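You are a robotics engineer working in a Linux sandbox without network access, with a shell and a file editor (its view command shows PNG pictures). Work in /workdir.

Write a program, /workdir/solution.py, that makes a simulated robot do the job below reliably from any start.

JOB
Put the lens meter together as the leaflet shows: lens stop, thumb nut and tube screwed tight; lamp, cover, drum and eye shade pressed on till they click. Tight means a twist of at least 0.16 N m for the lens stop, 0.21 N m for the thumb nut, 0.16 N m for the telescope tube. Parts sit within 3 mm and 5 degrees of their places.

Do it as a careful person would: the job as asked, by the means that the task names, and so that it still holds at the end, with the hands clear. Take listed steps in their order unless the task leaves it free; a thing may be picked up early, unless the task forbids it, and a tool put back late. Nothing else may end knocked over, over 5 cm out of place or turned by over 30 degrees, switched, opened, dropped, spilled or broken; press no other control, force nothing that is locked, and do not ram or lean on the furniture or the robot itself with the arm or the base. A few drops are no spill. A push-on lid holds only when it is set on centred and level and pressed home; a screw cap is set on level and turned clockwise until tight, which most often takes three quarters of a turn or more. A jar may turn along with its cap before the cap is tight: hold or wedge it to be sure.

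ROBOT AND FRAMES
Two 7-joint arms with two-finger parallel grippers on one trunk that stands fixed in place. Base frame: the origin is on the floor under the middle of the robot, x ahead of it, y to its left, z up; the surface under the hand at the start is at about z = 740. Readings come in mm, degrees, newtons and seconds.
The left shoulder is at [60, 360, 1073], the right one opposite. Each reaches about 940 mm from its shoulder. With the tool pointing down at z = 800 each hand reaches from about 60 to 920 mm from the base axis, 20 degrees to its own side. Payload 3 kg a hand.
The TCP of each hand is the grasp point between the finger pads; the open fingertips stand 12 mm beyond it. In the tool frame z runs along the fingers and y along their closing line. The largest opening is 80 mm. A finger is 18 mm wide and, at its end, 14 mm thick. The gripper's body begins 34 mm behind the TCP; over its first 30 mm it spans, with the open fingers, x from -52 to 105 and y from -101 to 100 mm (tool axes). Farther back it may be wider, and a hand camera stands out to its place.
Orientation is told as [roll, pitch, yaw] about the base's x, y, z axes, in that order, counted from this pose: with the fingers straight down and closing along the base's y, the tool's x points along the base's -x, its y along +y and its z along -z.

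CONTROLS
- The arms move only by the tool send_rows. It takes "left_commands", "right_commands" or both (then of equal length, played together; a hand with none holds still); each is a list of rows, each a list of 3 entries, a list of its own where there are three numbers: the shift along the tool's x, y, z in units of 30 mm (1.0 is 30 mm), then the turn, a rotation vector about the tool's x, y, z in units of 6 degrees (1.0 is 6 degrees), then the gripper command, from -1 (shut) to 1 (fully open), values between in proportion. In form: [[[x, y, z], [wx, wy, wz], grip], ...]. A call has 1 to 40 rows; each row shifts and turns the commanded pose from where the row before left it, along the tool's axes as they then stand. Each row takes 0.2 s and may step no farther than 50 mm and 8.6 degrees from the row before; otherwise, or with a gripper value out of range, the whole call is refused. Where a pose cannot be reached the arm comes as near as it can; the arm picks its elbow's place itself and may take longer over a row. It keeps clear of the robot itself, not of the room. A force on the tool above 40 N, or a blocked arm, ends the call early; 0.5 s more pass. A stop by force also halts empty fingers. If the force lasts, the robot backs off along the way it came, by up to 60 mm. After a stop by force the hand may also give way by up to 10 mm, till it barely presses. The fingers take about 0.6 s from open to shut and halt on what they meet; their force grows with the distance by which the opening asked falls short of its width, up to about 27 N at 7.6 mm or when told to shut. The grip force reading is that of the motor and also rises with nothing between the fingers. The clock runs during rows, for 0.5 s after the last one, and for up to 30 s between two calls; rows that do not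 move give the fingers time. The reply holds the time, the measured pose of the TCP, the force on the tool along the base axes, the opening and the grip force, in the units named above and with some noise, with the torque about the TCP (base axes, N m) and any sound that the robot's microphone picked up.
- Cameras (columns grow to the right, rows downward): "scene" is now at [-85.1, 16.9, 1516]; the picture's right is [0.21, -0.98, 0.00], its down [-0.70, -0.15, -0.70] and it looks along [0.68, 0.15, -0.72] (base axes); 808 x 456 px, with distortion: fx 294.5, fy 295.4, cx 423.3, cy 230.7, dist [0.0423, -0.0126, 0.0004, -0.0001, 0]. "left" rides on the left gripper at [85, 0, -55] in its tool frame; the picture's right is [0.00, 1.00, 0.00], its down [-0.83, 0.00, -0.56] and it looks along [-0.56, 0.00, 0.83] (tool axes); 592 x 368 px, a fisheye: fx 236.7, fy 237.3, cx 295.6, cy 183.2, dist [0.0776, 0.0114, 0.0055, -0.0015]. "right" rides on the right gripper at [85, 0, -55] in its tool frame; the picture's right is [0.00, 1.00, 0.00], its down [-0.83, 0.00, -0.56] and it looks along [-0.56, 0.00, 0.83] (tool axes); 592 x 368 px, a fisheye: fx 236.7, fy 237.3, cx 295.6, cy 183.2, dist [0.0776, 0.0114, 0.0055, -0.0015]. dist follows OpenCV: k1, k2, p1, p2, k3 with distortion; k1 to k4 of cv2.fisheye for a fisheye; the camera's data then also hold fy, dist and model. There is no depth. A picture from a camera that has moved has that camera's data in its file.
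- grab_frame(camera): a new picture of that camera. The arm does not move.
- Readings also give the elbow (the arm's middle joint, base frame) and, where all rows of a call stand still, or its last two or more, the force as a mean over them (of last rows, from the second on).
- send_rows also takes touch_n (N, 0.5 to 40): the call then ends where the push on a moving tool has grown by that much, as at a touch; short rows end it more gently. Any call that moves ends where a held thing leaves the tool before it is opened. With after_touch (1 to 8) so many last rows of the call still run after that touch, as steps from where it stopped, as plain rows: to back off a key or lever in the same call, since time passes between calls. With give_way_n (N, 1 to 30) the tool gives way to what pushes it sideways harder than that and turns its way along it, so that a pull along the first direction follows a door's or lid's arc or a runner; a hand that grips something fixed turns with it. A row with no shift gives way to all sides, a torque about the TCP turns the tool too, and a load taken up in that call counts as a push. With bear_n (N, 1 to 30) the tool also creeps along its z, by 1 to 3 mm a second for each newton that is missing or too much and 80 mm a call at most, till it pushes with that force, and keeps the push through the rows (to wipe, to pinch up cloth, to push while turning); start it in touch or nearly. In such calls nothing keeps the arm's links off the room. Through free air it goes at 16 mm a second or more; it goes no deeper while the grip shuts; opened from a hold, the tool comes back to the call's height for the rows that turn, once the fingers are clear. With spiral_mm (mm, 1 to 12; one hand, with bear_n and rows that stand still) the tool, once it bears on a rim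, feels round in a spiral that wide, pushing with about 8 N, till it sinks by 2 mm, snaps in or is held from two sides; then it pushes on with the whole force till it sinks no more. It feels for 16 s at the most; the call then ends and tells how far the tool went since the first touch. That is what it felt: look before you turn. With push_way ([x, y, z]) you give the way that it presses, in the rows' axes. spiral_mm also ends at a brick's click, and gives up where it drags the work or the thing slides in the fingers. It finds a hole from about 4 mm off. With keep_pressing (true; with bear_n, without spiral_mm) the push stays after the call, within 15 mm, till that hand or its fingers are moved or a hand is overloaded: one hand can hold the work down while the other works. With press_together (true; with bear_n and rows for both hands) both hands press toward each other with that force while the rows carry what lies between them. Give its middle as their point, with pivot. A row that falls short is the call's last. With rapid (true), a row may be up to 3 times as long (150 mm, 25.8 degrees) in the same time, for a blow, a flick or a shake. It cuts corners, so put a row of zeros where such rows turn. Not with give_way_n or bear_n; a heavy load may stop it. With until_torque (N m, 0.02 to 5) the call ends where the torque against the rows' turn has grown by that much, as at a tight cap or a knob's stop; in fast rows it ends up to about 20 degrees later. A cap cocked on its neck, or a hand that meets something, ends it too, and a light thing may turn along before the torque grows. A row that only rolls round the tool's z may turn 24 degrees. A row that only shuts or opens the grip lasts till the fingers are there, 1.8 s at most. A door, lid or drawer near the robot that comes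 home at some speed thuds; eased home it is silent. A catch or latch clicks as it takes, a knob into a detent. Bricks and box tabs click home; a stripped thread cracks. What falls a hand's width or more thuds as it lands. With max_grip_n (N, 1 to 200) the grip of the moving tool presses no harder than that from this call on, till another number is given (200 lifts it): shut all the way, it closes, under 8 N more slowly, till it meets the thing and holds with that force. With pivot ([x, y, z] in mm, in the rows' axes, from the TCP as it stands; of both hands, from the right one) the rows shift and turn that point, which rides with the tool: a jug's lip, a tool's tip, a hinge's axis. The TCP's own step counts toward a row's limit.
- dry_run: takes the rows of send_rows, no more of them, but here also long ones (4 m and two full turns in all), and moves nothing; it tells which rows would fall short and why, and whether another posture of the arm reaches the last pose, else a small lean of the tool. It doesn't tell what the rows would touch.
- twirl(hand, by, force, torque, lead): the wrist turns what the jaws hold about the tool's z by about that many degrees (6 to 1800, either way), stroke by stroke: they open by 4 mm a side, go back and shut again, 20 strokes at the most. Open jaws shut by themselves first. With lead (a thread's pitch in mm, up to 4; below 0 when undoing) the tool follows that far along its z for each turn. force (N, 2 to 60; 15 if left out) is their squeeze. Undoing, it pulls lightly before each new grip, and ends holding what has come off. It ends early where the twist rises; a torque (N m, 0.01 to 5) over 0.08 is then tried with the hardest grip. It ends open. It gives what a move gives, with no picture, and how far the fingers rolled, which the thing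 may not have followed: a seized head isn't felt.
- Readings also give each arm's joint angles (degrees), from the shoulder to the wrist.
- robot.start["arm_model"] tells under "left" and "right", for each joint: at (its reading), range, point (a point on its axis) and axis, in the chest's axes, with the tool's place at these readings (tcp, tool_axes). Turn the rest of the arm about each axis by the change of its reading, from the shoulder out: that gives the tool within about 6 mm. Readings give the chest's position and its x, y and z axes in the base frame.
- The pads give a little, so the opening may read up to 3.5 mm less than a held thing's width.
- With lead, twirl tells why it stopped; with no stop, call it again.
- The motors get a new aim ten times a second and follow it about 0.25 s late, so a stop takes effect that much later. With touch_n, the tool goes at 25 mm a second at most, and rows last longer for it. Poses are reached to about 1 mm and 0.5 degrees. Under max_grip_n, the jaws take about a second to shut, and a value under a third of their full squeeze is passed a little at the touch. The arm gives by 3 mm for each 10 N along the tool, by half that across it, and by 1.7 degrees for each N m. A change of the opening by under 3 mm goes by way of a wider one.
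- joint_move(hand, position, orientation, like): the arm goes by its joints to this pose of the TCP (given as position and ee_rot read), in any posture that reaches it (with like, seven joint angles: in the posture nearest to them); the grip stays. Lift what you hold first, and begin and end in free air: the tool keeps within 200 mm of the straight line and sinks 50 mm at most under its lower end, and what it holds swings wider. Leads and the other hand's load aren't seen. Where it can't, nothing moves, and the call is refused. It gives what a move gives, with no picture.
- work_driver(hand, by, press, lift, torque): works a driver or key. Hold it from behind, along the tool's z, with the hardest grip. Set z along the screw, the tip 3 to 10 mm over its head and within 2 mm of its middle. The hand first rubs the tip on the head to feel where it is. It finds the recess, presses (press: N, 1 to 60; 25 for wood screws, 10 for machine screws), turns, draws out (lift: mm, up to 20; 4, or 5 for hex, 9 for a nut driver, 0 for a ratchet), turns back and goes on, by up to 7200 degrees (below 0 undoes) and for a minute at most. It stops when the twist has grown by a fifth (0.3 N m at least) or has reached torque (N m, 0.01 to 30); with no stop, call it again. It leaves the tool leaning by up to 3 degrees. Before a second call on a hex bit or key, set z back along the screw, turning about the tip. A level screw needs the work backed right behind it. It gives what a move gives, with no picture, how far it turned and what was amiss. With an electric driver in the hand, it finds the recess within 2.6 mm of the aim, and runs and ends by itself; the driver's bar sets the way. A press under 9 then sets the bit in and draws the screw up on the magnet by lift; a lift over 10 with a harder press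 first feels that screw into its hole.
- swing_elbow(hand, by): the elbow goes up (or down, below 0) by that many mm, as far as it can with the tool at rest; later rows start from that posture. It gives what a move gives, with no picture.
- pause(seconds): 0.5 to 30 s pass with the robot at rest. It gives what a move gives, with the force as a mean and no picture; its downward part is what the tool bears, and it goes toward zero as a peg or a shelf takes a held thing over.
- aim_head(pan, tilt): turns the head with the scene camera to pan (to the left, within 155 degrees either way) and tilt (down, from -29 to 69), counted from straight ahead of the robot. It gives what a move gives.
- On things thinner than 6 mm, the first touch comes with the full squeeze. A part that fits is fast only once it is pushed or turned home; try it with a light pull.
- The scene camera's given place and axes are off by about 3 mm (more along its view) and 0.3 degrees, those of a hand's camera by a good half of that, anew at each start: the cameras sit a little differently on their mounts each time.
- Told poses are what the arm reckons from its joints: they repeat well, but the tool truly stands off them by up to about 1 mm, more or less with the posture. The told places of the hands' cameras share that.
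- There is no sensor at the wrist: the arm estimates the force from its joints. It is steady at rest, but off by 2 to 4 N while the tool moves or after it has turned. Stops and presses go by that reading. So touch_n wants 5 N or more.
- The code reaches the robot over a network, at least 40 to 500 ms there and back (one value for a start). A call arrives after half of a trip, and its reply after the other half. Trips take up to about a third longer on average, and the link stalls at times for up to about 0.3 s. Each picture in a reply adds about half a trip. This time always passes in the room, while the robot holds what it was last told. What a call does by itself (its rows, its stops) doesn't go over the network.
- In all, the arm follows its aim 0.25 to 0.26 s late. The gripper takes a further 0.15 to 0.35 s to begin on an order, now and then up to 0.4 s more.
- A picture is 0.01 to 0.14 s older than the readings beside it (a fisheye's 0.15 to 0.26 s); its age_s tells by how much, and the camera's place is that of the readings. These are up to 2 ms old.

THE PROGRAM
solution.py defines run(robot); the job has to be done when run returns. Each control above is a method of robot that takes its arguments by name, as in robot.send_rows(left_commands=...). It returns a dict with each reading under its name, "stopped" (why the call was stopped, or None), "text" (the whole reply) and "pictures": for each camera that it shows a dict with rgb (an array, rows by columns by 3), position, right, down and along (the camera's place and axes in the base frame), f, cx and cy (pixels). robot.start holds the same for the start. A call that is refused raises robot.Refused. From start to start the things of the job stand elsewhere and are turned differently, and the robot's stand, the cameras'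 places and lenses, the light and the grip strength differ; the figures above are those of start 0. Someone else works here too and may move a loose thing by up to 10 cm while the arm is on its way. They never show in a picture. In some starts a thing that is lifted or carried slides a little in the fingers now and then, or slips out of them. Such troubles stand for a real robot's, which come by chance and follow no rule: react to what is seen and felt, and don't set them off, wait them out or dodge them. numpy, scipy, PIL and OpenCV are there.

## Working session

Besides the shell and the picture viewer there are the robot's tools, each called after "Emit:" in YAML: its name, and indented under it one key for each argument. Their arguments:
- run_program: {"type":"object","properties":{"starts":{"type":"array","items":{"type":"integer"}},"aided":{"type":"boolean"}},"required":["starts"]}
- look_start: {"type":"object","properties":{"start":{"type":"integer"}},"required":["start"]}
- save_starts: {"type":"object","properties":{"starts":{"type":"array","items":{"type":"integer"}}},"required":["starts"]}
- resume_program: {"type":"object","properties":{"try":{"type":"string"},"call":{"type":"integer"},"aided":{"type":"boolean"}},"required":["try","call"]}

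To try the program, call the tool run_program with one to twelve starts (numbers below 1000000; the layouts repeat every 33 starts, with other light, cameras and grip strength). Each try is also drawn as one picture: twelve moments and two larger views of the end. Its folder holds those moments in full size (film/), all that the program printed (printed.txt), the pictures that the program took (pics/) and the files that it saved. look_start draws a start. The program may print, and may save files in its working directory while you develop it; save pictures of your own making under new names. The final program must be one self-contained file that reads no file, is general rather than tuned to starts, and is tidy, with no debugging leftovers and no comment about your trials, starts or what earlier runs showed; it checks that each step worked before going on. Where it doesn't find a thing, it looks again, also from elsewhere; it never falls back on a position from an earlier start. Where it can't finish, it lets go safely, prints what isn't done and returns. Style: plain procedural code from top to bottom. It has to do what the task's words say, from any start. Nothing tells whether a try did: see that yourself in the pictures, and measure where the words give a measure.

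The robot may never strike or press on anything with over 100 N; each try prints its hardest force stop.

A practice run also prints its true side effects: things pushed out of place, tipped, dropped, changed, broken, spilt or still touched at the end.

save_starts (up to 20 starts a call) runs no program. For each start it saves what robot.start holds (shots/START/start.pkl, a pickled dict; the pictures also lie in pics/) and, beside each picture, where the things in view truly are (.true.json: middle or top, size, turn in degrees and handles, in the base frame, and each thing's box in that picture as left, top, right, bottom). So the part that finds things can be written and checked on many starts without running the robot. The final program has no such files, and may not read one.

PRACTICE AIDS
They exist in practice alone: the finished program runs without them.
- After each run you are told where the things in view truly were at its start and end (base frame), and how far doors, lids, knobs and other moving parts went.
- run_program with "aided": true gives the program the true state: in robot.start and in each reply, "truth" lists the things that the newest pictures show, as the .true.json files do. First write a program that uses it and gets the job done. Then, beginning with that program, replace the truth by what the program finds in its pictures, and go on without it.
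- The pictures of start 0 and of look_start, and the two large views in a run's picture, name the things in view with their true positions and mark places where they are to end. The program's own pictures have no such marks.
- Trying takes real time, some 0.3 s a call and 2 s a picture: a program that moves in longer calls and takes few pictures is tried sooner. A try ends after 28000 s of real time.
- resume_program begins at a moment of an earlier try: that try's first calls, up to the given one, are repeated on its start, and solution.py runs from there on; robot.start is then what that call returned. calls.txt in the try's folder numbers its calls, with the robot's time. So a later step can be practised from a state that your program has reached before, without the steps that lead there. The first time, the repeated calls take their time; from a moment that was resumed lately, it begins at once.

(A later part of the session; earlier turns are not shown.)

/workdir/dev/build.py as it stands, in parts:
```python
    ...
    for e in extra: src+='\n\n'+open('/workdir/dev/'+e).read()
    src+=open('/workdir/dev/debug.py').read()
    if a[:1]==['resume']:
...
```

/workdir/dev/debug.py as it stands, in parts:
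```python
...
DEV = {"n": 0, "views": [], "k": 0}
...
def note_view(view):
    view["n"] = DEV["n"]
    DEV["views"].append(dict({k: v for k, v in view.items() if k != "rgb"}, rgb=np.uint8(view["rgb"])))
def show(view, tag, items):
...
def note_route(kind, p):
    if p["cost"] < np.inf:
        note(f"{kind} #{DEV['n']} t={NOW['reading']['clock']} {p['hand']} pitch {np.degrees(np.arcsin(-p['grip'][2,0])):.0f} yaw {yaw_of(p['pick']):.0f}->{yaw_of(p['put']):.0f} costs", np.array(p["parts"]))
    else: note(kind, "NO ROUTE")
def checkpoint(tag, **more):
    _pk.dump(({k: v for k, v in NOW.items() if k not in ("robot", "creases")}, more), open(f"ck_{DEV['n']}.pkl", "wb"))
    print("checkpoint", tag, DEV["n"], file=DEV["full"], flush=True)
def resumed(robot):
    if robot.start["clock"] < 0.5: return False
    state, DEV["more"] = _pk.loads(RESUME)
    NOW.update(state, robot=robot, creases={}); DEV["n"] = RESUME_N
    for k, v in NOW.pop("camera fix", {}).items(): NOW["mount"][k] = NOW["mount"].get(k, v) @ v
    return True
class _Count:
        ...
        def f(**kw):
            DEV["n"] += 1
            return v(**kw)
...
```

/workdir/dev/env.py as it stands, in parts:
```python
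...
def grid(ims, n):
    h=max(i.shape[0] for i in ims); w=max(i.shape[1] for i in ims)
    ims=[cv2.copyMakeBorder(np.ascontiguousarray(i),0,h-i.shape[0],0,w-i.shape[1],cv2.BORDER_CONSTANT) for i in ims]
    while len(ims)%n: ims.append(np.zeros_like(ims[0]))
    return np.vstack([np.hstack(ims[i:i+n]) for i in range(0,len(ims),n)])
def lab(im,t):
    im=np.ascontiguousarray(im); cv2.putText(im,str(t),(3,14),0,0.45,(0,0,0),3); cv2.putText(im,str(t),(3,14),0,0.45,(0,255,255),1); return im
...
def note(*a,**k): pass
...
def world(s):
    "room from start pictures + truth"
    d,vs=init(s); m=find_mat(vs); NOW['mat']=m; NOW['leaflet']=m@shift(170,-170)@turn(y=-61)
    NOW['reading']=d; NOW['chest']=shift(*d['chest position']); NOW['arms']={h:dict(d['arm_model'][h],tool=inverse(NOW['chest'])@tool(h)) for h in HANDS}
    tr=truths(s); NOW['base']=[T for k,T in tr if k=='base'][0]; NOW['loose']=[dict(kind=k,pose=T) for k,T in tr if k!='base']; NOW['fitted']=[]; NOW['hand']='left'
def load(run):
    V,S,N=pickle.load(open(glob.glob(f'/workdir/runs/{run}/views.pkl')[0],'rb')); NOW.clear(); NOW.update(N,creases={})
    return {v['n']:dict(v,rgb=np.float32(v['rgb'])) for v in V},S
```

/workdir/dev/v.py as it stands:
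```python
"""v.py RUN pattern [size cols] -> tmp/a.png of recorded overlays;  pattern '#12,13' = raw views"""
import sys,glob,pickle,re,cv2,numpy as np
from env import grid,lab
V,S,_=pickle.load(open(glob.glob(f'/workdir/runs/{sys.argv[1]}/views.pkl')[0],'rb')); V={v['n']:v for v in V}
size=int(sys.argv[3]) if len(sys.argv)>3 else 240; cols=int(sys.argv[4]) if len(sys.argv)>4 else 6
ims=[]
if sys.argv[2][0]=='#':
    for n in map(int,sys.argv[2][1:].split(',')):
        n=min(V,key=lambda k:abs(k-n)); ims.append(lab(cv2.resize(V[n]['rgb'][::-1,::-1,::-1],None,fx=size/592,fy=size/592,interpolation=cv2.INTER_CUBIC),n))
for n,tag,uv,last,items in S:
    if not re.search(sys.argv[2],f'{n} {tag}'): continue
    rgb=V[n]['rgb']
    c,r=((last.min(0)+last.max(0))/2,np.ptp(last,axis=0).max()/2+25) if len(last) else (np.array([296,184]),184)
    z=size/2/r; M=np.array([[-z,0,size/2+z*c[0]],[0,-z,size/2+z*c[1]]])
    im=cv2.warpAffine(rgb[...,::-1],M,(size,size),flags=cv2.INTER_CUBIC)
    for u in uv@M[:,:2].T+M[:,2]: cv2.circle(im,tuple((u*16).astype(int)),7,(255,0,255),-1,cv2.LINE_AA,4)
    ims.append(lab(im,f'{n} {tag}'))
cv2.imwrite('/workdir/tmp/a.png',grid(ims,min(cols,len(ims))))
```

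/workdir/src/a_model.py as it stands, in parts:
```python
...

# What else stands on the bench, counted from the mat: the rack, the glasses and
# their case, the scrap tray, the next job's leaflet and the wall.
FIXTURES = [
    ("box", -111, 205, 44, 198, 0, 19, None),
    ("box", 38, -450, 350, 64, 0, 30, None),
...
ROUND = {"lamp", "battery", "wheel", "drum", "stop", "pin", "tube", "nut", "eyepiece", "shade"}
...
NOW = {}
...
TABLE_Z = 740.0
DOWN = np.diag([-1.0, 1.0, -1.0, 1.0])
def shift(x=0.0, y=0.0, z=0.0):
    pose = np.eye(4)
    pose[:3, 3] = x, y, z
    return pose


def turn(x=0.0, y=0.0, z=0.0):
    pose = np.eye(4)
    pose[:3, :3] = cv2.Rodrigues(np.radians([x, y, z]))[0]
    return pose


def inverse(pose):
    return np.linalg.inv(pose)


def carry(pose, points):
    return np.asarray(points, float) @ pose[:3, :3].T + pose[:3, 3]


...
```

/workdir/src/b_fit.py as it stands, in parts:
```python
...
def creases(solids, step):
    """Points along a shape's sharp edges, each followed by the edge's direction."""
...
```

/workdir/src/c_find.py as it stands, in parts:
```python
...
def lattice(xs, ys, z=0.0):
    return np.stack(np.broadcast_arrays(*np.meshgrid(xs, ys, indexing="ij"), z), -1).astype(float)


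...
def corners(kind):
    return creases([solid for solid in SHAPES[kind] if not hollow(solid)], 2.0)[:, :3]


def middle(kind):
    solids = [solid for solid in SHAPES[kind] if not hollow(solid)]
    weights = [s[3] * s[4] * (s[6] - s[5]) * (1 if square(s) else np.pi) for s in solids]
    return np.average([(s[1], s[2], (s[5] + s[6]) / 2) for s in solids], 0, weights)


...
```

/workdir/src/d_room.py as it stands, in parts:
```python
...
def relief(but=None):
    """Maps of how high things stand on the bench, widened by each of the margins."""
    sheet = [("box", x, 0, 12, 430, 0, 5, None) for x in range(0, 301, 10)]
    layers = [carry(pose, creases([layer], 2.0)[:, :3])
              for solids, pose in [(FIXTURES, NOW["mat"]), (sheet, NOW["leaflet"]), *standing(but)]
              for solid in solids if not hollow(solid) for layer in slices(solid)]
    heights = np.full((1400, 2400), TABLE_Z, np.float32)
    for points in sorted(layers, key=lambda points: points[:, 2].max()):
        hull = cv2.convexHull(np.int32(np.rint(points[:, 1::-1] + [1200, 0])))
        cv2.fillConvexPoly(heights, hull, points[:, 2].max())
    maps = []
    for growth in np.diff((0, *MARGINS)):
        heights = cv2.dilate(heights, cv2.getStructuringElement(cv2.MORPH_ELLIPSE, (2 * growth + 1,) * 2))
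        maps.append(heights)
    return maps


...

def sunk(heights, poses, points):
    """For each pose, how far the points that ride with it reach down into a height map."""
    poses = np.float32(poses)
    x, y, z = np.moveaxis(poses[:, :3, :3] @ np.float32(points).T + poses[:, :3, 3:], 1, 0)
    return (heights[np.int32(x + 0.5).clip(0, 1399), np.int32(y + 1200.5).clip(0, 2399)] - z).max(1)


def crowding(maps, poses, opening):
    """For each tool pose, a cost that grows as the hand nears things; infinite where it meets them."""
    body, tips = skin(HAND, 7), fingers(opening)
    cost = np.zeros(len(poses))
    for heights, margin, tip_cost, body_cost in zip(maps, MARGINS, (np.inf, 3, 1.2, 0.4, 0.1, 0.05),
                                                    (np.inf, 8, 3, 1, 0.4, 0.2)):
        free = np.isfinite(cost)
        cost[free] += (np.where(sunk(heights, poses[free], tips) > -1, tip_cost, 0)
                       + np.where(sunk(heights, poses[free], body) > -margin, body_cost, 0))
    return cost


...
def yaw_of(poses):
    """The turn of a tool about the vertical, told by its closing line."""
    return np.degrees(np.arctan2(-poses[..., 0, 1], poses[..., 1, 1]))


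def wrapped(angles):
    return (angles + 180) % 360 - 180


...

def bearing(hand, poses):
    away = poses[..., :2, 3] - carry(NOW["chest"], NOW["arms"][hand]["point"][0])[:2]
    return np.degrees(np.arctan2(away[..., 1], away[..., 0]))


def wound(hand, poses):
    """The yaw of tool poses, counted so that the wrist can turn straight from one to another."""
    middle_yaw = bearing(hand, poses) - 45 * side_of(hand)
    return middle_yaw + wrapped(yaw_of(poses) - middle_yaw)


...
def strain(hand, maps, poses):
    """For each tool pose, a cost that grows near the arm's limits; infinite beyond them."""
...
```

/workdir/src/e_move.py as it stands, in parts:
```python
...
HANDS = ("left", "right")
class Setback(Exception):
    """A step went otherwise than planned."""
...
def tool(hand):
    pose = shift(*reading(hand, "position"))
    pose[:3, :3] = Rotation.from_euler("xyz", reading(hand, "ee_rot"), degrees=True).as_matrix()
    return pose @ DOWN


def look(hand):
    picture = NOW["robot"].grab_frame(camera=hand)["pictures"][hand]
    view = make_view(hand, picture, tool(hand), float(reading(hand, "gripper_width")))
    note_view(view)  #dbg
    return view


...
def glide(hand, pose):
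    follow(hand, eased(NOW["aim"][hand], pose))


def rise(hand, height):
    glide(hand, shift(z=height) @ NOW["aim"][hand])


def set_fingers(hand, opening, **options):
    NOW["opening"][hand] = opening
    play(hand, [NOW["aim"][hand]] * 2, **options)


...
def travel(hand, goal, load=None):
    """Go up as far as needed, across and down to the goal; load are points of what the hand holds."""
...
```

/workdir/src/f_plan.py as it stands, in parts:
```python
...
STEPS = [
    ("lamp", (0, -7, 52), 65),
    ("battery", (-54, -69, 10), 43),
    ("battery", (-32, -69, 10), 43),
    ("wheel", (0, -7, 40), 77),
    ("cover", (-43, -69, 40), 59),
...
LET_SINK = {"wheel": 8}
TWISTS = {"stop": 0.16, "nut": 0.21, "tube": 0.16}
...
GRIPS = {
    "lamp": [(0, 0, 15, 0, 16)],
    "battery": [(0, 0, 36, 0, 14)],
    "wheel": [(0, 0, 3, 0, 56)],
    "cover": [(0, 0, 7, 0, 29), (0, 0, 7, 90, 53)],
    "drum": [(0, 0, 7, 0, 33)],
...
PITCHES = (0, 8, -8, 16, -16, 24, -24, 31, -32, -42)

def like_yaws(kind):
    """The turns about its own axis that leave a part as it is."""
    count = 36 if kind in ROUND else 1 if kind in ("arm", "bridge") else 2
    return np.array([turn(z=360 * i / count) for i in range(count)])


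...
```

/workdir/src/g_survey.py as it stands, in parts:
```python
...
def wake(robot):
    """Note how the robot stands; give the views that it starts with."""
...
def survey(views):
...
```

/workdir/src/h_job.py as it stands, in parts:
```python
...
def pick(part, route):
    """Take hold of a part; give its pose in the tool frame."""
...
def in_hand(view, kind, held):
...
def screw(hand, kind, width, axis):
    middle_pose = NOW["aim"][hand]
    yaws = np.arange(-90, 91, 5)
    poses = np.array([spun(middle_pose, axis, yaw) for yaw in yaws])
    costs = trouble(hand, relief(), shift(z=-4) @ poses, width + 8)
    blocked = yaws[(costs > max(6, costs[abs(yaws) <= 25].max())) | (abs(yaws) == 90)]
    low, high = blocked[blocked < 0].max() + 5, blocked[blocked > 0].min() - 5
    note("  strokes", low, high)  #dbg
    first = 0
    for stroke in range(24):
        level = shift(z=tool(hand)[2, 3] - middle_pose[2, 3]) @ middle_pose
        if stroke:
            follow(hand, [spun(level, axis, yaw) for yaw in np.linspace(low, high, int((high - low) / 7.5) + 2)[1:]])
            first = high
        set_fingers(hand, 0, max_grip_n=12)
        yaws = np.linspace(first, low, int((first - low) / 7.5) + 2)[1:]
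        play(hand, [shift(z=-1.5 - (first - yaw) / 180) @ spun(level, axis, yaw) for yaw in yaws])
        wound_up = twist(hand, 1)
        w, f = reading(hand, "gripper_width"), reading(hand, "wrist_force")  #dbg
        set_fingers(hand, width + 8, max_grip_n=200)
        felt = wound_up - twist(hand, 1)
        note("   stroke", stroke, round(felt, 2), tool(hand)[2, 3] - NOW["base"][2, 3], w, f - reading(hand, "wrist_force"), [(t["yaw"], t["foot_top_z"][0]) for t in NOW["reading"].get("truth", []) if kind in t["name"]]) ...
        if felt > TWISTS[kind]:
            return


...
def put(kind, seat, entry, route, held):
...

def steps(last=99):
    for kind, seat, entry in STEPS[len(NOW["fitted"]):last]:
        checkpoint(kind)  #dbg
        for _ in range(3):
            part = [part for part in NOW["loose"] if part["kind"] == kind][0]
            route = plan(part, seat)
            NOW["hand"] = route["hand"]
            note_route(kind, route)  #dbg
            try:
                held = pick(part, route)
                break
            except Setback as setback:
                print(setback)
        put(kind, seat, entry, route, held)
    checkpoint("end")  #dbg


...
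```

View /workdir/tmp/a.png

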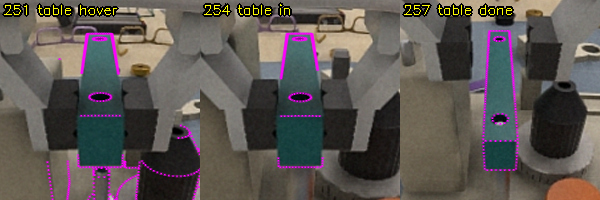

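```bash
cd /workdir && python - <<'E'
p='src/f_plan.py'; s=open(p).read()
s=s[:s.index('def like_yaws')]+'''def spins(count):
    return np.array([turn(z=360 * i / count) for i in range(count)])


def like_yaws(kind):
    """The turns about its own axis that leave a part as it is."""
    return spins(36 if kind in ROUND else 1 if kind in ("arm", "bridge") else 2)


def grips(kind):
    """Tool poses in the part's frame, the widths held there, and their costs."""
    found = []
    for x, y, tips, yaw, width in GRIPS[kind]:
        for pitch in PITCHES:
            height = tips + 12 * np.cos(np.radians(pitch)) + 9 * abs(np.sin(np.radians(pitch)))
            cost = abs(pitch) / 20 + (pitch / 25) ** 2 + abs(y) / 15 + max(0, width - 56) / 8
            found.append((shift(x, y, height) @ turn(z=yaw) @ turn(y=-pitch) @ DOWN, width, cost))
    return [np.array(column) for column in zip(*found)]


def holds(maps, poses, choices, slack):
    """The tool poses for each grip at each pose of a part, and what they cost each hand."""
    tools = poses @ choices[0][:, None]
    costs = np.full((len(HANDS), *tools.shape[:2]), np.inf)
    for width in set(choices[1]):
        some = (choices[1] == width)[:, None] & (abs(tools[..., 2, 1]) < 0.12) & (tools[..., 2, 2] < -0.5)
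        costs[:, some] = crowding(maps, tools[some], min(80, width + slack))
    free = np.isfinite(costs[0])
    if free.any():
        costs[:, free] += [strain(hand, maps, tools[free]) for hand in HANDS]
    return tools, costs


def pairings(choices, picks, puts):
    """The cost of each hand, grip, way to pick and way to put."""
    costs = choices[2][:, None, None] + picks[1][..., None] + puts[1][..., None, :]
    for cost, hand in zip(costs, HANDS):
        start, end = wound(hand, picks[0])[..., None], wound(hand, puts[0])[:, None]
        cost += abs(start - end) / 300 + abs(end - bearing(hand, puts[0])[:, None]) / 400
        cost += 0.3 * (hand != NOW["hand"])
    return costs


def cheapest(choices, picks, puts, seats):
    costs = pairings(choices, picks, puts)
    hand, grip, i, j = np.unravel_index(costs.argmin(), costs.shape)
    return {"cost": costs.min(), "hand": HANDS[hand], "grip": choices[0][grip], "width": choices[1][grip],
            "parts": (choices[2][grip], picks[1][hand, grip, i], puts[1][hand, grip, j]),  #dbg
            "pick": picks[0][grip, i], "put": puts[0][grip, j], "seats": seats}


def free_spots(kind, maps):
    """A few places on the mat with room to set a part down, best first."""
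    spots = carry(NOW["mat"], lattice(np.arange(-125, 130, 15), np.arange(-330, 331, 15))).reshape(-1, 3)
    room, tall = [cv2.distanceTransform(np.uint8(maps[0] <= TABLE_Z + height), cv2.DIST_L2, 3)[cells(spots)]
                  for height in (1, 60)]
    room -= np.linalg.norm((corners(kind) - middle(kind))[:, :2], axis=1).max()
    merit = np.minimum(room, 60) / 20 + np.minimum(tall, 150) / 40 - np.where(room < 12, np.inf, 0)
    for hand in HANDS:
        reach = np.linalg.norm(spots - shoulder(hand), axis=1)
        merit -= np.clip(reach - 720, 0, 150) / 100 + np.maximum(520 - reach, 0) / 50
    found = []
    while len(found) < 4 and np.isfinite(merit.max()):
        found.append(spots[merit.argmax()])
        merit[np.linalg.norm(spots - found[-1], axis=1) < 130] = -np.inf
    return found


def plan(part, seat):
    """The best way to take a part to its seat, or else to a spot from where it gets there."""
    kind, maps = part["kind"], relief(but=part)
    choices, alike = grips(kind), like_yaws(kind)
    picks = holds(maps, part["pose"] @ alike, choices, 10)
    puts = holds(maps, NOW["base"] @ shift(*seat) @ shift(z=LET_SINK.get(kind, 0)) @ alike, choices, 7)
    if kind in TWISTS:
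        puts[1][:] = np.max([np.roll(puts[1], i, -1) for i in range(-3, 4)], 0)
    best = cheapest(choices, picks, puts, True)
    if best["cost"] < (choices[2][:, None] + puts[1]).min() + 5:
        return best
    for spot in free_spots(kind, maps):
        there = holds(maps, shift(*spot) @ spins(36) @ shift(*-middle(kind)[:2]), choices, 10)
        onward = pairings(choices, there, puts).min((0, 1, 3))
        onward = np.tile(onward.reshape(len(alike), -1).min(0), len(alike))
        best = min(best, cheapest(choices, picks, (there[0], there[1] + onward + 3), False),
                   key=lambda route: route["cost"])
    if best["cost"] == np.inf:
        raise Setback(f"no hand can take the {kind} to its place")
    return best
'''
open(p,'w').write(s)
p='src/d_room.py'; s=open(p).read()
s=s.replace('''    heights = np.full((1400, 2400), TABLE_Z, np.float32)
''','''    heights = np.zeros((1300, 2200), np.float32)
''').replace('[1200, 0]','[1100, 0]')
s=s.replace('''def sunk(heights''','''def cells(points):
    return np.int32(points[..., 0] + 0.5).clip(0, 1299), np.int32(points[..., 1] + 1100.5).clip(0, 2199)


def sunk(heights''')
old=s[s.index('    poses = np.float32(poses)'):s.index('def crowding')]
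s=s.replace(old,'''    depths = []
    for some in np.array_split(np.float32(poses), len(poses) // 50 + 1):
        carried = (some[:, :3, :3] @ np.float32(points).T + some[:, :3, 3:]).swapaxes(1, 2)
        depths.append((heights[cells(carried)] - carried[..., 2]).max(1))
    return np.concatenate(depths)


''')
s=s.replace('''def bearing(hand, poses):
    away = poses[..., :2, 3] - carry(NOW["chest"], NOW["arms"][hand]["point"][0])[:2]''','''def shoulder(hand):
    return carry(NOW["chest"], NOW["arms"][hand]["point"][0])


def bearing(hand, poses):
    away = poses[..., :3, 3] - shoulder(hand)''')
s=s.replace("creases([layer], 2.0)","creases([layer], max(1.0, layer[3] / 50))")
open(p,'w').write(s)
p='src/a_model.py'; s=open(p).read()
s=s.replace('''# What else stands on the bench, counted from the mat: the rack, the glasses and
# their case, the scrap tray, the next job's leaflet and the wall.
FIXTURES = [
''','''# The bench and its fittings, counted from the mat: the top, the rack, the glasses
# and their case, the scrap tray, the next job's leaflet and the wall.
FIXTURES = [
    ("box", 200, 0, 760, 2400, -30, 0, None),
''')
open(p,'w').write(s)
p='src/h_job.py'; s=open(p).read()
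s=s[:s.index('def steps(')]+'''def set_down(kind, route, held):
    hand = route["hand"]
    pose = route["put"] @ inverse(route["grip"])
    travel(hand, shift(z=10) @ pose @ inverse(held), carry(held, corners(kind)))
    held = in_hand(look(hand), kind, held)
    glide(hand, shift(z=0.3) @ pose @ inverse(held))
    set_fingers(hand, route["width"] + 10)
    NOW["loose"].insert(0, {"kind": kind, "pose": pose})
    rise(hand, 40)


def steps(last=99):
    for kind, seat, entry in STEPS[len(NOW["fitted"]):last]:
        checkpoint(kind)  #dbg
        for _ in range(4):
            part = [part for part in NOW["loose"] if part["kind"] == kind][0]
            route = plan(part, seat)
            NOW["hand"] = route["hand"]
            note_route(kind, route)  #dbg
            try:
                held = pick(part, route)
                if route["seats"]:
                    put(kind, seat, entry, route, held)
                    break
                set_down(kind, route, held)
            except Setback as setback:
                note("SETBACK", setback)  #dbg
                if not any(other is part for other in NOW["loose"]):
                    look(route["hand"])
                    set_fingers(route["hand"], 80)
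                    rise(route["hand"], 60)
                    look(route["hand"])
                    NOW["fitted"].append((kind, seat))
                    break
    checkpoint("end")  #dbg


def run(robot):
    if not resumed(robot):  #dbg
        survey(wake(robot))
    steps()
'''
s=s.replace('''        if felt > TWISTS[kind]:
            return
''','''        if felt > TWISTS[kind] + 0.03:
            return
''').replace("max_grip_n=12","max_grip_n=15").replace('''shift(z=-1.5 - (first - yaw) / 180)''','''shift(z=-1.5 - (first - yaw) / 120)''').replace('tool(hand)[2, 3] - NOW["base"][2, 3], w','round(tool(hand)[2, 3] - NOW["base"][2, 3], 1), w')
open(p,'w').write(s)
p='dev/debug.py'; s=open(p).read()
s=s.replace('''costs", np.array(p["parts"]))''','''costs", np.array(p["parts"]), "" if p["seats"] else "VIA %s" % p["put"][:2, 3])''').replace('''rgb=np.uint8(view["rgb"])))''','''rgb=cv2.imencode(".png", np.uint8(view["rgb"]), [cv2.IMWRITE_PNG_COMPRESSION, 1])[1]))
    with open("views.bin", "ab") as f: _pk.dump(DEV["views"][-1], f)
    DEV["views"][-1] = None''')
open(p,'w').write(s)
p='dev/env.py'; s=open(p).read()
s=s[:s.index('def load(run)')]+'''class Views(dict):
    def __getitem__(self,n):
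        v=dict.__getitem__(self,n); return dict(v,rgb=np.float32(cv2.imdecode(v['rgb'],1)))
def load(run):
    d=glob.glob(f'/workdir/runs/{run}')[0]; V=Views(); f=open(d+'/views.bin','rb')
    try:
        while 1: v=pickle.load(f); V[v['n']]=v
    except EOFError: pass
    _,S,N=pickle.load(open(d+'/views.pkl','rb')); NOW.clear(); NOW.update(N,creases={}); return V,S
def state(run,n):
    d=glob.glob(f'/workdir/runs/{run}')[0]; k=max(m for m in [int(f.split('_')[-1][:-4]) for f in glob.glob(d+'/ck_*')] if m<=n)
    NOW.update(pickle.load(open(f'{d}/ck_{k}.pkl','rb'))[0])
'''
open(p,'w').write(s)
p='dev/v.py'; s=open(p).read()
s=s.replace("from env import grid,lab","from env import grid,lab,load").replace(s[s.index("V,S,_="):s.index("size=int")],"V,S=load(sys.argv[1])\n").replace("V[n]['rgb']","np.uint8(V[n]['rgb'])")
open(p,'w').write(s)
E
cat > dev/t8.py <<'E'
from env import *
for s in map(int,sys.argv[1:]):
    world(s); t=time.time(); o=[]
    for kind,seat,entry in STEPS:
        c=[p for p in NOW['loose'] if p['kind']==kind] or [dict(kind=kind,pose=shift(*free_spots(kind,relief())[0]))]
        try:
            p=plan(c[0],seat)
            pitch=np.degrees(np.arcsin(-p['grip'][2,0])); y=wrapped(yaw_of(inverse(NOW['base'])@p['put'])-90)
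            if not p['seats'] or max(p['parts'][1:])>4 or abs(pitch)>20: o.append(f"{kind[:3]}:{p['hand'][0]}{pitch:.0f}"+('' if p['seats'] else 'VIA')+f"({p['parts'][1]:.0f},{p['parts'][2]:.0f})")
        except Setback: o.append(kind+':NONE')
        NOW['loose']=[q for q in NOW['loose'] if q is not c[0]]; NOW['fitted'].append((kind,seat))
    print(s,NOW['base'][:2,3].round(),round(yaw_of(NOW['base'])+90),' '.join(o),round(time.time()-t),'s',flush=True)
E
cd dev; export OMP_NUM_THREADS=1; (python t8.py $(seq 0 16) > ../tmp/o1 2>&1 & python t8.py $(seq 17 32) > ../tmp/o2 2>&1; wait); cat ../tmp/o1 ../tmp/o2
```

```text
0 [733. 152.] 4 lam:l31(4,0) pad:l-0VIA(0,5) 7 s
1 [666. -42.] 97 whe:l-0VIA(0,6) cov:l-0VIA(0,4) pad:l8VIA(0,6) 7 s
2 [684.  52.] 6  4 s
3 [689. -16.] -4 pad:l8VIA(0,5) 6 s
4 [ 664. -110.] 0  4 s
5 [635. -73.] 7 cov:l-0VIA(0,3) arm:NONE 8 s
6 [ 616. -343.] 181 cov:l8VIA(0,4) pad:r24VIA(5,6) arm:NONE pin:r24(2,1) 10 s
7 [603.  62.] -1 cov:l-24(2,1) pad:r-0VIA(1,5) 7 s
8 [659.  -4.] 2 cov:l24(5,1) tab:l-32VIA(2,7) pad:NONE 9 s
9 [788. -18.] 3 bat:l31(1,0) dru:l31(14,1) tab:l16(0,4) pad:l8VIA(0,5) pin:l24(0,0) bri:r24(0,1) nut:r31(1,1) 7 s
10 [714.  90.] 0 bat:l24(1,1) cover:NONE 5 s
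11 [511. 233.] 1 drum:NONE arm:NONE 6 s
12 [684.  32.] -6 arm:NONE 6 s
13 [654.  55.] -2 cov:l-0VIA(1,3) tab:l-16(14,2) 6 s
14 [ 630. -166.] 1 whe:l24(5,1) pad:NONE 6 s
15 [ 640. -113.] -1  4 s
16 [675. -24.] 6 cov:l-0VIA(0,3) arm:r16(5,0) 7 s
17 [650.   8.] -3 whe:l24(0,1) pad:l16VIA(1,5) 6 s
18 [678. -22.] 3 arm:NONE 6 s
19 [664. -10.] 0 bat:l31(2,1) tab:l-8VIA(2,7) 6 s
20 [664.  40.] 0 arm:NONE 6 s
21 [ 640. -147.] 0 battery:NONE dru:l31(15,1) table:NONE pad:l24(2,0) 7 s
22 [ 527. -356.] 186 pad:r24(0,0) arm:NONE 6 s
23 [604.  34.] -2 lam:l-32(2,0) cov:l-0VIA(1,3) dru:l24(0,1) 6 s
24 [664. -60.] 0 pin:NONE 5 s
25 [714. -10.] 0 cov:l8VIA(2,3) arm:NONE pin:NONE eyepiece:NONE 8 s
26 [646. -63.] 1 dru:r-0(2,5) sto:l24(0,1) 5 s
27 [ 614. -160.] 0 dru:l24(1,1) 4 s
28 [628. -11.] -8  4 s
29 [632. -63.] -1 table:NONE arm:NONE pin:NONE 8 s
30 [614.  40.] 0 table:NONE 6 s
31 [608. -67.] -2 bat:l31(1,0) pad:l8VIA(0,5) 6 s
32 [614.  12.] 0 cov:l-0VIA(0,3) eye:r24(1,0) 5 s
```

```bash
cd /workdir/dev && cat > t11.py <<'E'
from env import *
ims=[]
for a in sys.argv[1:]:
    s,kind=a.split(':'); world(int(s)); i=[k for k,_,_ in STEPS].index(kind)
    for k,seat,_ in STEPS[:i]:
        c=[p for p in NOW['loose'] if p['kind']==k]; NOW['loose']=[q for q in NOW['loose'] if not c or q is not c[0]]; NOW['fitted'].append((k,seat))
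    H=relief()[0]; C=grips(kind)
    ps=[p for p in NOW['loose'] if p['kind']==kind]; cs=[holds(relief(p),p['pose']@like_yaws(kind),C,10)[1].min() for p in ps]; p=ps[np.argmax(cs)]
    x,y=cells(carry(p['pose'],middle(kind))); im=cv2.applyColorMap(np.uint8((np.sqrt((H[x-150:x+150,y-150:y+150]-735).clip(0))*18).clip(0,255)),cv2.COLORMAP_TURBO)[::-1,::-1]
    pu=holds(relief(p),NOW['base']@shift(*STEPS[i][1])@like_yaws(kind),C,7)[1].min()
    ims.append(lab(im,f'{a} {x},{y-1100} pick {max(cs):.0f} put {pu:.0f}'))
cv2.imwrite('/workdir/tmp/a.png',grid(ims,5))
E
python t11.py 5:arm 6:arm 8:pad 10:cover 11:drum 11:arm 12:arm 14:pad 18:arm 20:arm 21:battery 21:table 22:arm 24:pin 25:pin 25:eyepiece 29:table 29:pin 30:table 9:drum
```

```text
(no output)
```

View /workdir/tmp/a.png

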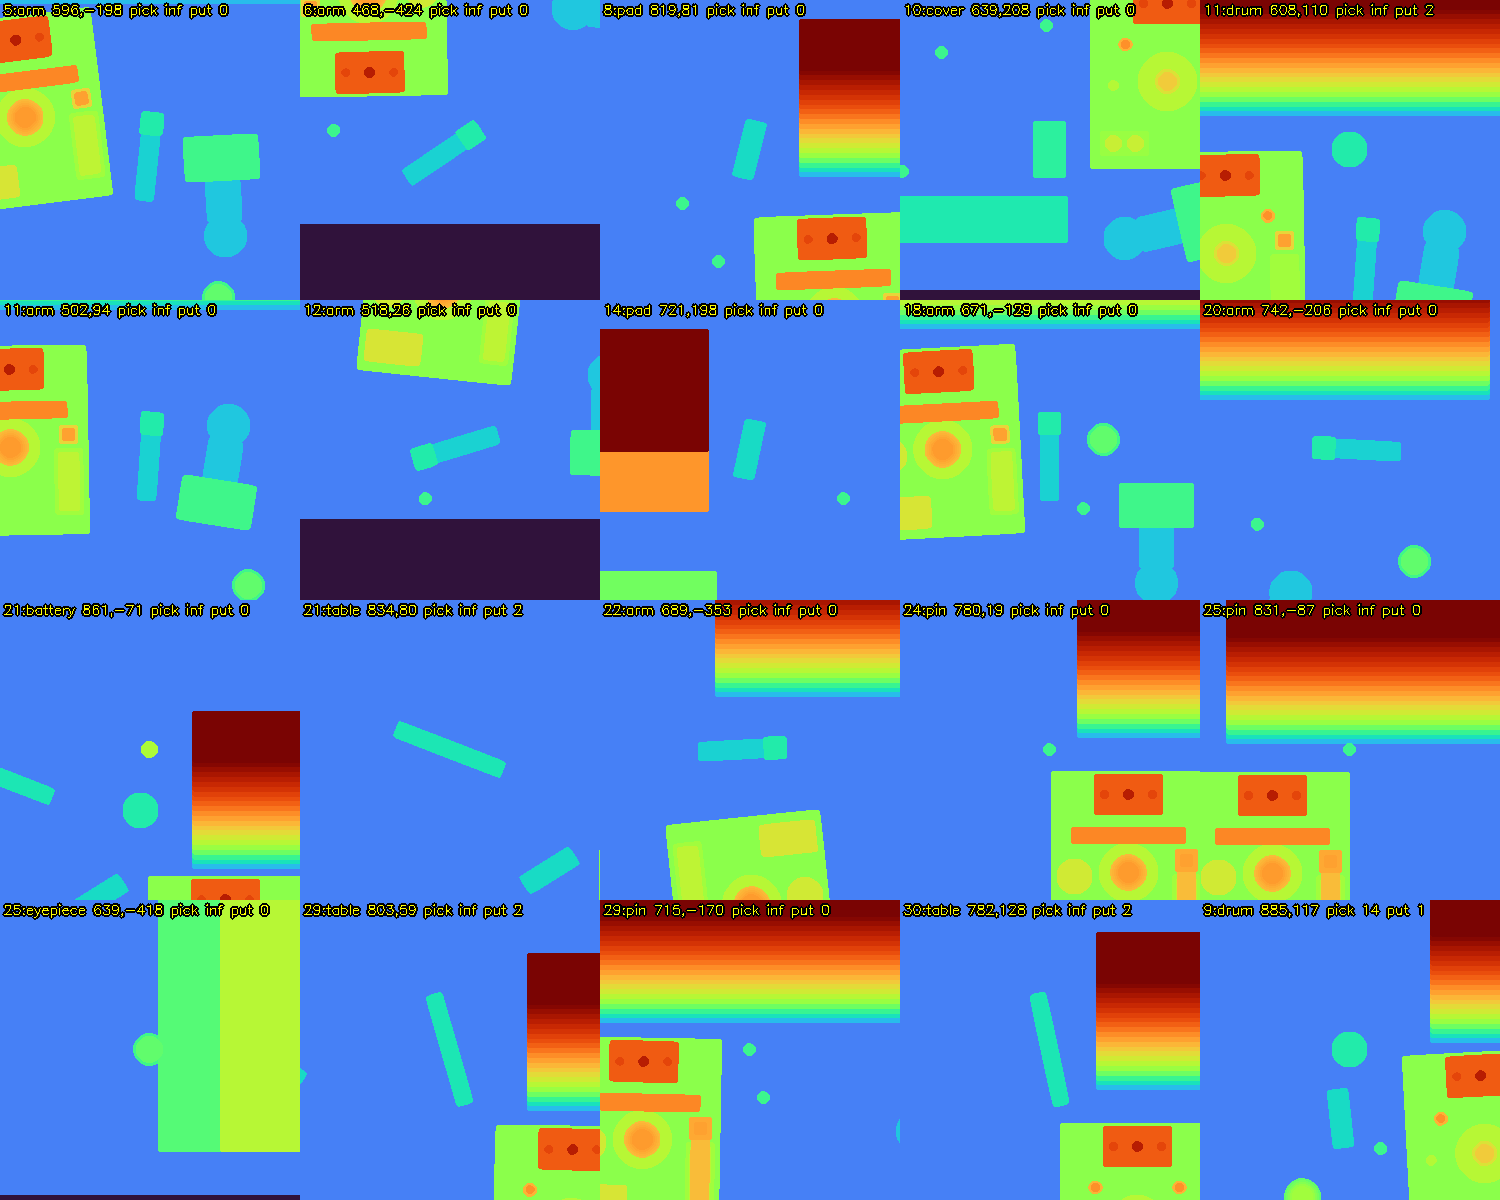

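Emit:
run_program:
  starts: [2,15,28,25]
  aided: true

```text
start 2: the program ran to its end; ended at 810 s after 401 calls; force stops 7, the hardest at 40 N; side effects: none; picture: runs/013_start2/film.png
truly, at the start (base frame, mm): meter base middle [684.0, 52.0, 823.0], turned -84.0 degrees; battery middle [499.0, 422.0, 764.0], turned 35.0 degrees; battery middle [511.0, 55.0, 764.0], turned -148.0 degrees; axis wheel middle [788.0, 217.0, 746.0], turned 126.0 degrees; marker pad middle [836.0, 331.0, 747.0], turned -120.0 degrees; lens table middle [625.0, 202.0, 749.0], turned 26.0 degrees; marker arm middle [502.0, -311.0, 750.0], turned 89.0 degrees; marker pin middle [686.0, 262.0, 753.0], turned 175.0 degrees; marker pin middle [478.0, 124.0, 753.0], turned -109.0 degrees; marker pin middle [482.0, -80.0, 753.0], turned -152.0 degrees; telescope bridge middle [685.0, -141.0, 753.0], turned -80.0 degrees; eyepiece middle [545.0, -54.0, 756.0], turned 79.0 degrees; battery cover middle [761.0, 305.0, 751.0], turned 41.0 degrees; target lamp middle [651.0, 330.0, 752.0], turned 6.0 degrees; lens stop middle [602.0, 342.0, 762.0], turned -152.0 degrees; power drum middle [538.0, 120.0, 750.0], turned 110.0 degrees
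truly, at the end (base frame, mm): meter base middle [689.0, 50.0, 823.0], turned -84.0 degrees; axis wheel middle [682.0, 50.0, 786.0], turned 163.0 degrees; marker pad middle [654.0, -11.0, 787.0], turned -84.0 degrees; lens table middle [718.0, 53.0, 837.0], turned 96.0 degrees; marker arm middle [667.0, -10.0, 821.0], turned -84.0 degrees; marker pin middle [634.0, -14.0, 823.0], turned 171.0 degrees; marker pin middle [653.0, -12.0, 824.0], turned -120.0 degrees; marker pin middle [672.0, -10.0, 824.0], turned -163.0 degrees; telescope bridge middle [722.0, 55.0, 878.0], turned -84.0 degrees; eyepiece middle [545.0, -54.0, 756.0], turned 79.0 degrees; battery cover middle [616.0, 85.0, 793.0], turned 96.0 degrees; lens stop middle [682.0, 50.0, 815.0], turned -156.0 degrees; power drum middle [672.0, 103.0, 790.0], turned 86.0 degrees; thumb nut middle [759.0, 58.0, 898.0], turned 156.0 degrees; telescope tube middle [540.0, 3.0, 762.0], turned -37.0 degrees; eye shade middle [556.0, -201.0, 747.0], turned -167.0 degrees
CRASH

start 15: the program ran to its end; ended at 103 s after 53 calls; force stops 0; side effects: none; picture: runs/013_start15/film.png
truly, at the start (base frame, mm): meter base middle [640.0, -113.0, 823.0], turned -91.0 degrees; battery middle [701.0, 123.0, 764.0], turned 50.0 degrees; battery middle [544.0, 216.0, 764.0], turned 127.0 degrees; axis wheel middle [764.0, 38.0, 746.0], turned -8.0 degrees; marker pad middle [499.0, -53.0, 747.0], turned 59.0 degrees; lens table middle [811.0, 152.0, 749.0], turned -159.0 degrees; marker arm middle [704.0, -378.0, 750.0], turned -95.0 degrees; marker pin middle [632.0, 5.0, 753.0], turned 126.0 degrees; marker pin middle [586.0, 236.0, 753.0], turned -154.0 degrees; marker pin middle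 [689.0, 186.0, 753.0], turned -91.0 degrees; telescope bridge middle [616.0, -474.0, 753.0], turned 11.0 degrees; eyepiece middle [492.0, -428.0, 756.0], turned -94.0 degrees; battery cover middle [622.0, 50.0, 751.0], turned -171.0 degrees; target lamp middle [650.0, 171.0, 752.0], turned -177.0 degrees; lens stop middle [578.0, 166.0, 762.0], turned -18.0 degrees; power drum middle [695.0, -282.0, 750.0], turned 134.0 degrees
truly, at the end (base frame, mm): meter base middle [640.0, -113.0, 823.0], turned -91.0 degrees; battery middle [572.0, -57.0, 772.0], turned 49.0 degrees; battery middle [544.0, 216.0, 764.0], turned 127.0 degrees; axis wheel middle [764.0, 38.0, 746.0], turned -8.0 degrees; marker pad middle [499.0, -53.0, 747.0], turned 59.0 degrees; lens table middle [811.0, 152.0, 749.0], turned -159.0 degrees; marker arm middle [704.0, -378.0, 750.0], turned -95.0 degrees; marker pin middle [632.0, 5.0, 753.0], turned 126.0 degrees; marker pin middle [586.0, 236.0, 753.0], turned -154.0 degrees; marker pin middle [689.0, 186.0, 753.0], turned -91.0 degrees; telescope bridge middle [616.0, -474.0, 753.0], turned 11.0 degrees; eyepiece middle [492.0, -428.0, 756.0], turned -94.0 degrees; battery cover middle [622.0, 50.0, 751.0], turned -171.0 degrees; target lamp middle [633.0, -113.0, 805.0], turned 171.0 degrees; lens stop middle [578.0, 166.0, 762.0], turned -18.0 degrees; power drum middle [695.0, -282.0, 750.0], turned 134.0 degrees
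CRASH

start 28: the program ran to its end; ended at 1038 s after 466 calls; force stops 5, the hardest at 40 N; side effects: none; picture: runs/013_start28/film.png
truly, at the start (base frame, mm): meter base middle [628.0, -11.0, 823.0], turned -98.0 degrees; battery middle [505.0, 370.0, 764.0], turned 159.0 degrees; battery middle [469.0, 15.0, 764.0], turned -86.0 degrees; axis wheel middle [655.0, 166.0, 746.0], turned 149.0 degrees; marker pad middle [717.0, 284.0, 747.0], turned -104.0 degrees; lens table middle [714.0, 346.0, 749.0], turned 167.0 degrees; marker arm middle [489.0, -335.0, 750.0], turned 62.0 degrees; marker pin middle [609.0, 248.0, 753.0], turned -95.0 degrees; marker pin middle [651.0, 229.0, 753.0], turned 21.0 degrees; marker pin middle [540.0, 197.0, 753.0], turned 111.0 degrees; telescope bridge middle [625.0, -162.0, 753.0], turned -87.0 degrees; eyepiece middle [449.0, -177.0, 756.0], turned -11.0 degrees; battery cover middle [439.0, 64.0, 751.0], turned 11.0 degrees; target lamp middle [465.0, 374.0, 752.0], turned -18.0 degrees; lens stop middle [597.0, 352.0, 762.0], turned 176.0 degrees; power drum middle [799.0, 262.0, 750.0], turned 72.0 degrees
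truly, at the end (base frame, mm): meter base middle [631.0, -11.0, 823.0], turned -99.0 degrees; axis wheel middle [624.0, -10.0, 786.0], turned -150.0 degrees; marker pad middle [580.0, -61.0, 787.0], turned -100.0 degrees; lens table middle [661.0, -15.0, 837.0], turned -100.0 degrees; marker arm middle [594.0, -64.0, 821.0], turned -99.0 degrees; marker pin middle [580.0, -61.0, 824.0], turned -113.0 degrees; marker pin middle [561.0, -58.0, 823.0], turned 23.0 degrees; marker pin middle [599.0, -64.0, 824.0], turned 137.0 degrees; telescope bridge middle [664.0, -16.0, 878.0], turned -100.0 degrees; eyepiece middle [625.0, -7.0, 918.0], turned 27.0 degrees; battery cover middle [570.0, 43.0, 792.0], turned 80.0 degrees; lens stop middle [624.0, -10.0, 815.0], turned 176.0 degrees; power drum middle [799.0, 266.0, 750.0], turned 78.0 degrees; thumb nut middle [701.0, -23.0, 898.0], turned 12.0 degrees; telescope tube middle [624.0, -9.0, 889.0], turned -43.0 degrees; eye shade middle [627.0, -4.0, 936.0], turned 26.0 degrees

start 25: the program ran to its end; ended at 96 s after 53 calls; force stops 0; side effects: none; picture: runs/013_start25/film.png
truly, at the start (base frame, mm): meter base middle [714.0, -10.0, 823.0], turned -90.0 degrees; battery middle [764.0, 112.0, 764.0], turned -39.0 degrees; battery middle [536.0, -75.0, 764.0], turned 1.0 degrees; axis wheel middle [653.0, 222.0, 746.0], turned -116.0 degrees; marker pad middle [847.0, 132.0, 747.0], turned 33.0 degrees; lens table middle [836.0, 257.0, 749.0], turned -125.0 degrees; marker arm middle [651.0, -149.0, 750.0], turned 67.0 degrees; marker pin middle [560.0, 18.0, 753.0], turned 178.0 degrees; marker pin middle [545.0, -46.0, 753.0], turned -80.0 degrees; marker pin middle [831.0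, -87.0, 753.0], turned -157.0 degrees; telescope bridge middle [613.0, -240.0, 753.0], turned -102.0 degrees; eyepiece middle [639.0, -418.0, 756.0], turned 173.0 degrees; battery cover middle [697.0, 150.0, 751.0], turned 174.0 degrees; target lamp middle [705.0, 328.0, 752.0], turned -47.0 degrees; lens stop middle [760.0, 243.0, 762.0], turned -36.0 degrees; power drum middle [762.0, 162.0, 750.0], turned -90.0 degrees
truly, at the end (base frame, mm): meter base middle [714.0, -10.0, 823.0], turned -90.0 degrees; battery middle [764.0, 112.0, 764.0], turned -39.0 degrees; battery middle [645.0, 43.0, 772.0], turned 4.0 degrees; axis wheel middle [653.0, 222.0, 746.0], turned -116.0 degrees; marker pad middle [847.0, 132.0, 747.0], turned 33.0 degrees; lens table middle [836.0, 257.0, 749.0], turned -125.0 degrees; marker arm middle [651.0, -149.0, 750.0], turned 67.0 degrees; marker pin middle [560.0, 18.0, 753.0], turned 178.0 degrees; marker pin middle [545.0, -46.0, 753.0], turned -80.0 degrees; telescope bridge middle [613.0, -240.0, 753.0], turned -102.0 degrees; eyepiece middle [639.0, -418.0, 756.0], turned 173.0 degrees; battery cover middle [697.0, 150.0, 751.0], turned 174.0 degrees; target lamp middle [707.0, -10.0, 805.0], turned -47.0 degrees; lens stop middle [760.0, 243.0, 762.0], turned -36.0 degrees; power drum middle [762.0, 162.0, 750.0], turned -90.0 degrees; thumb nut middle [789.0, -142.0, 747.0], turned 46.0 degrees
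CRASH
```

```bash
cd /workdir; awk 'NR%5==2' tmp/mon.txt | head; for d in runs/013*; do echo $d; grep -E "SETB|missing|END|Error|Setback:|moved|pop|crack|thud|spiral|dry" $d/log.txt | cut -c1-160 | head -14; done
```

```text
01:31:57 242 0 0.32 0.46 0.23 2/128 2674
01:36:57 458 4 0.17 0.47 0.33 2/138 2777
01:41:58 474 4 0.10 0.20 0.24 2/137 2824
01:46:58 427 4 0.08 0.09 0.17 2/135 2869
01:51:58 423 4 0.00 0.03 0.12 2/134 2915
01:56:58 349 4 0.00 0.02 0.08 2/131 2972
runs/013_start15
missing []
<run_path>.Setback: no hand can take the battery to its place
END real 147 cpu 20 clock 102.3 calls 53 pics 15
runs/013_start2
missing []
  spiral [-0.56 -0.28  0.67]
SETBACK the left hand did not get where it was sent
    #194  {'heard': 'pop', 'stops so far': '6, the hardest at 40 N'}
  spiral [1.04 0.5  1.39]
Refused: row 1 steps farther than a row can; nothing moved
END real 1322 cpu 32 clock 809.9 calls 401 pics 83
runs/013_start25
missing []
<run_path>.Setback: no hand can take the battery to its place
END real 141 cpu 22 clock 95.6 calls 53 pics 15
runs/013_start28
missing []
  spiral [-0.48  0.27 -0.11]
SETBACK the left hand did not get where it was sent
SETBACK the left hand did not get where it was sent
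SETBACK the right hand did not get where it was sent
SETBACK the right hand did not get where it was sent
SETBACK the right hand did not get where it was sent
  moved? [(np.float64(0.63), array([635.05, 135.01])), (0.0, array([891.12,  39.91]))]
SETBACK the tube is not where it was
END real 1565 cpu 38 clock 1037.5 calls 466 pics 99
```

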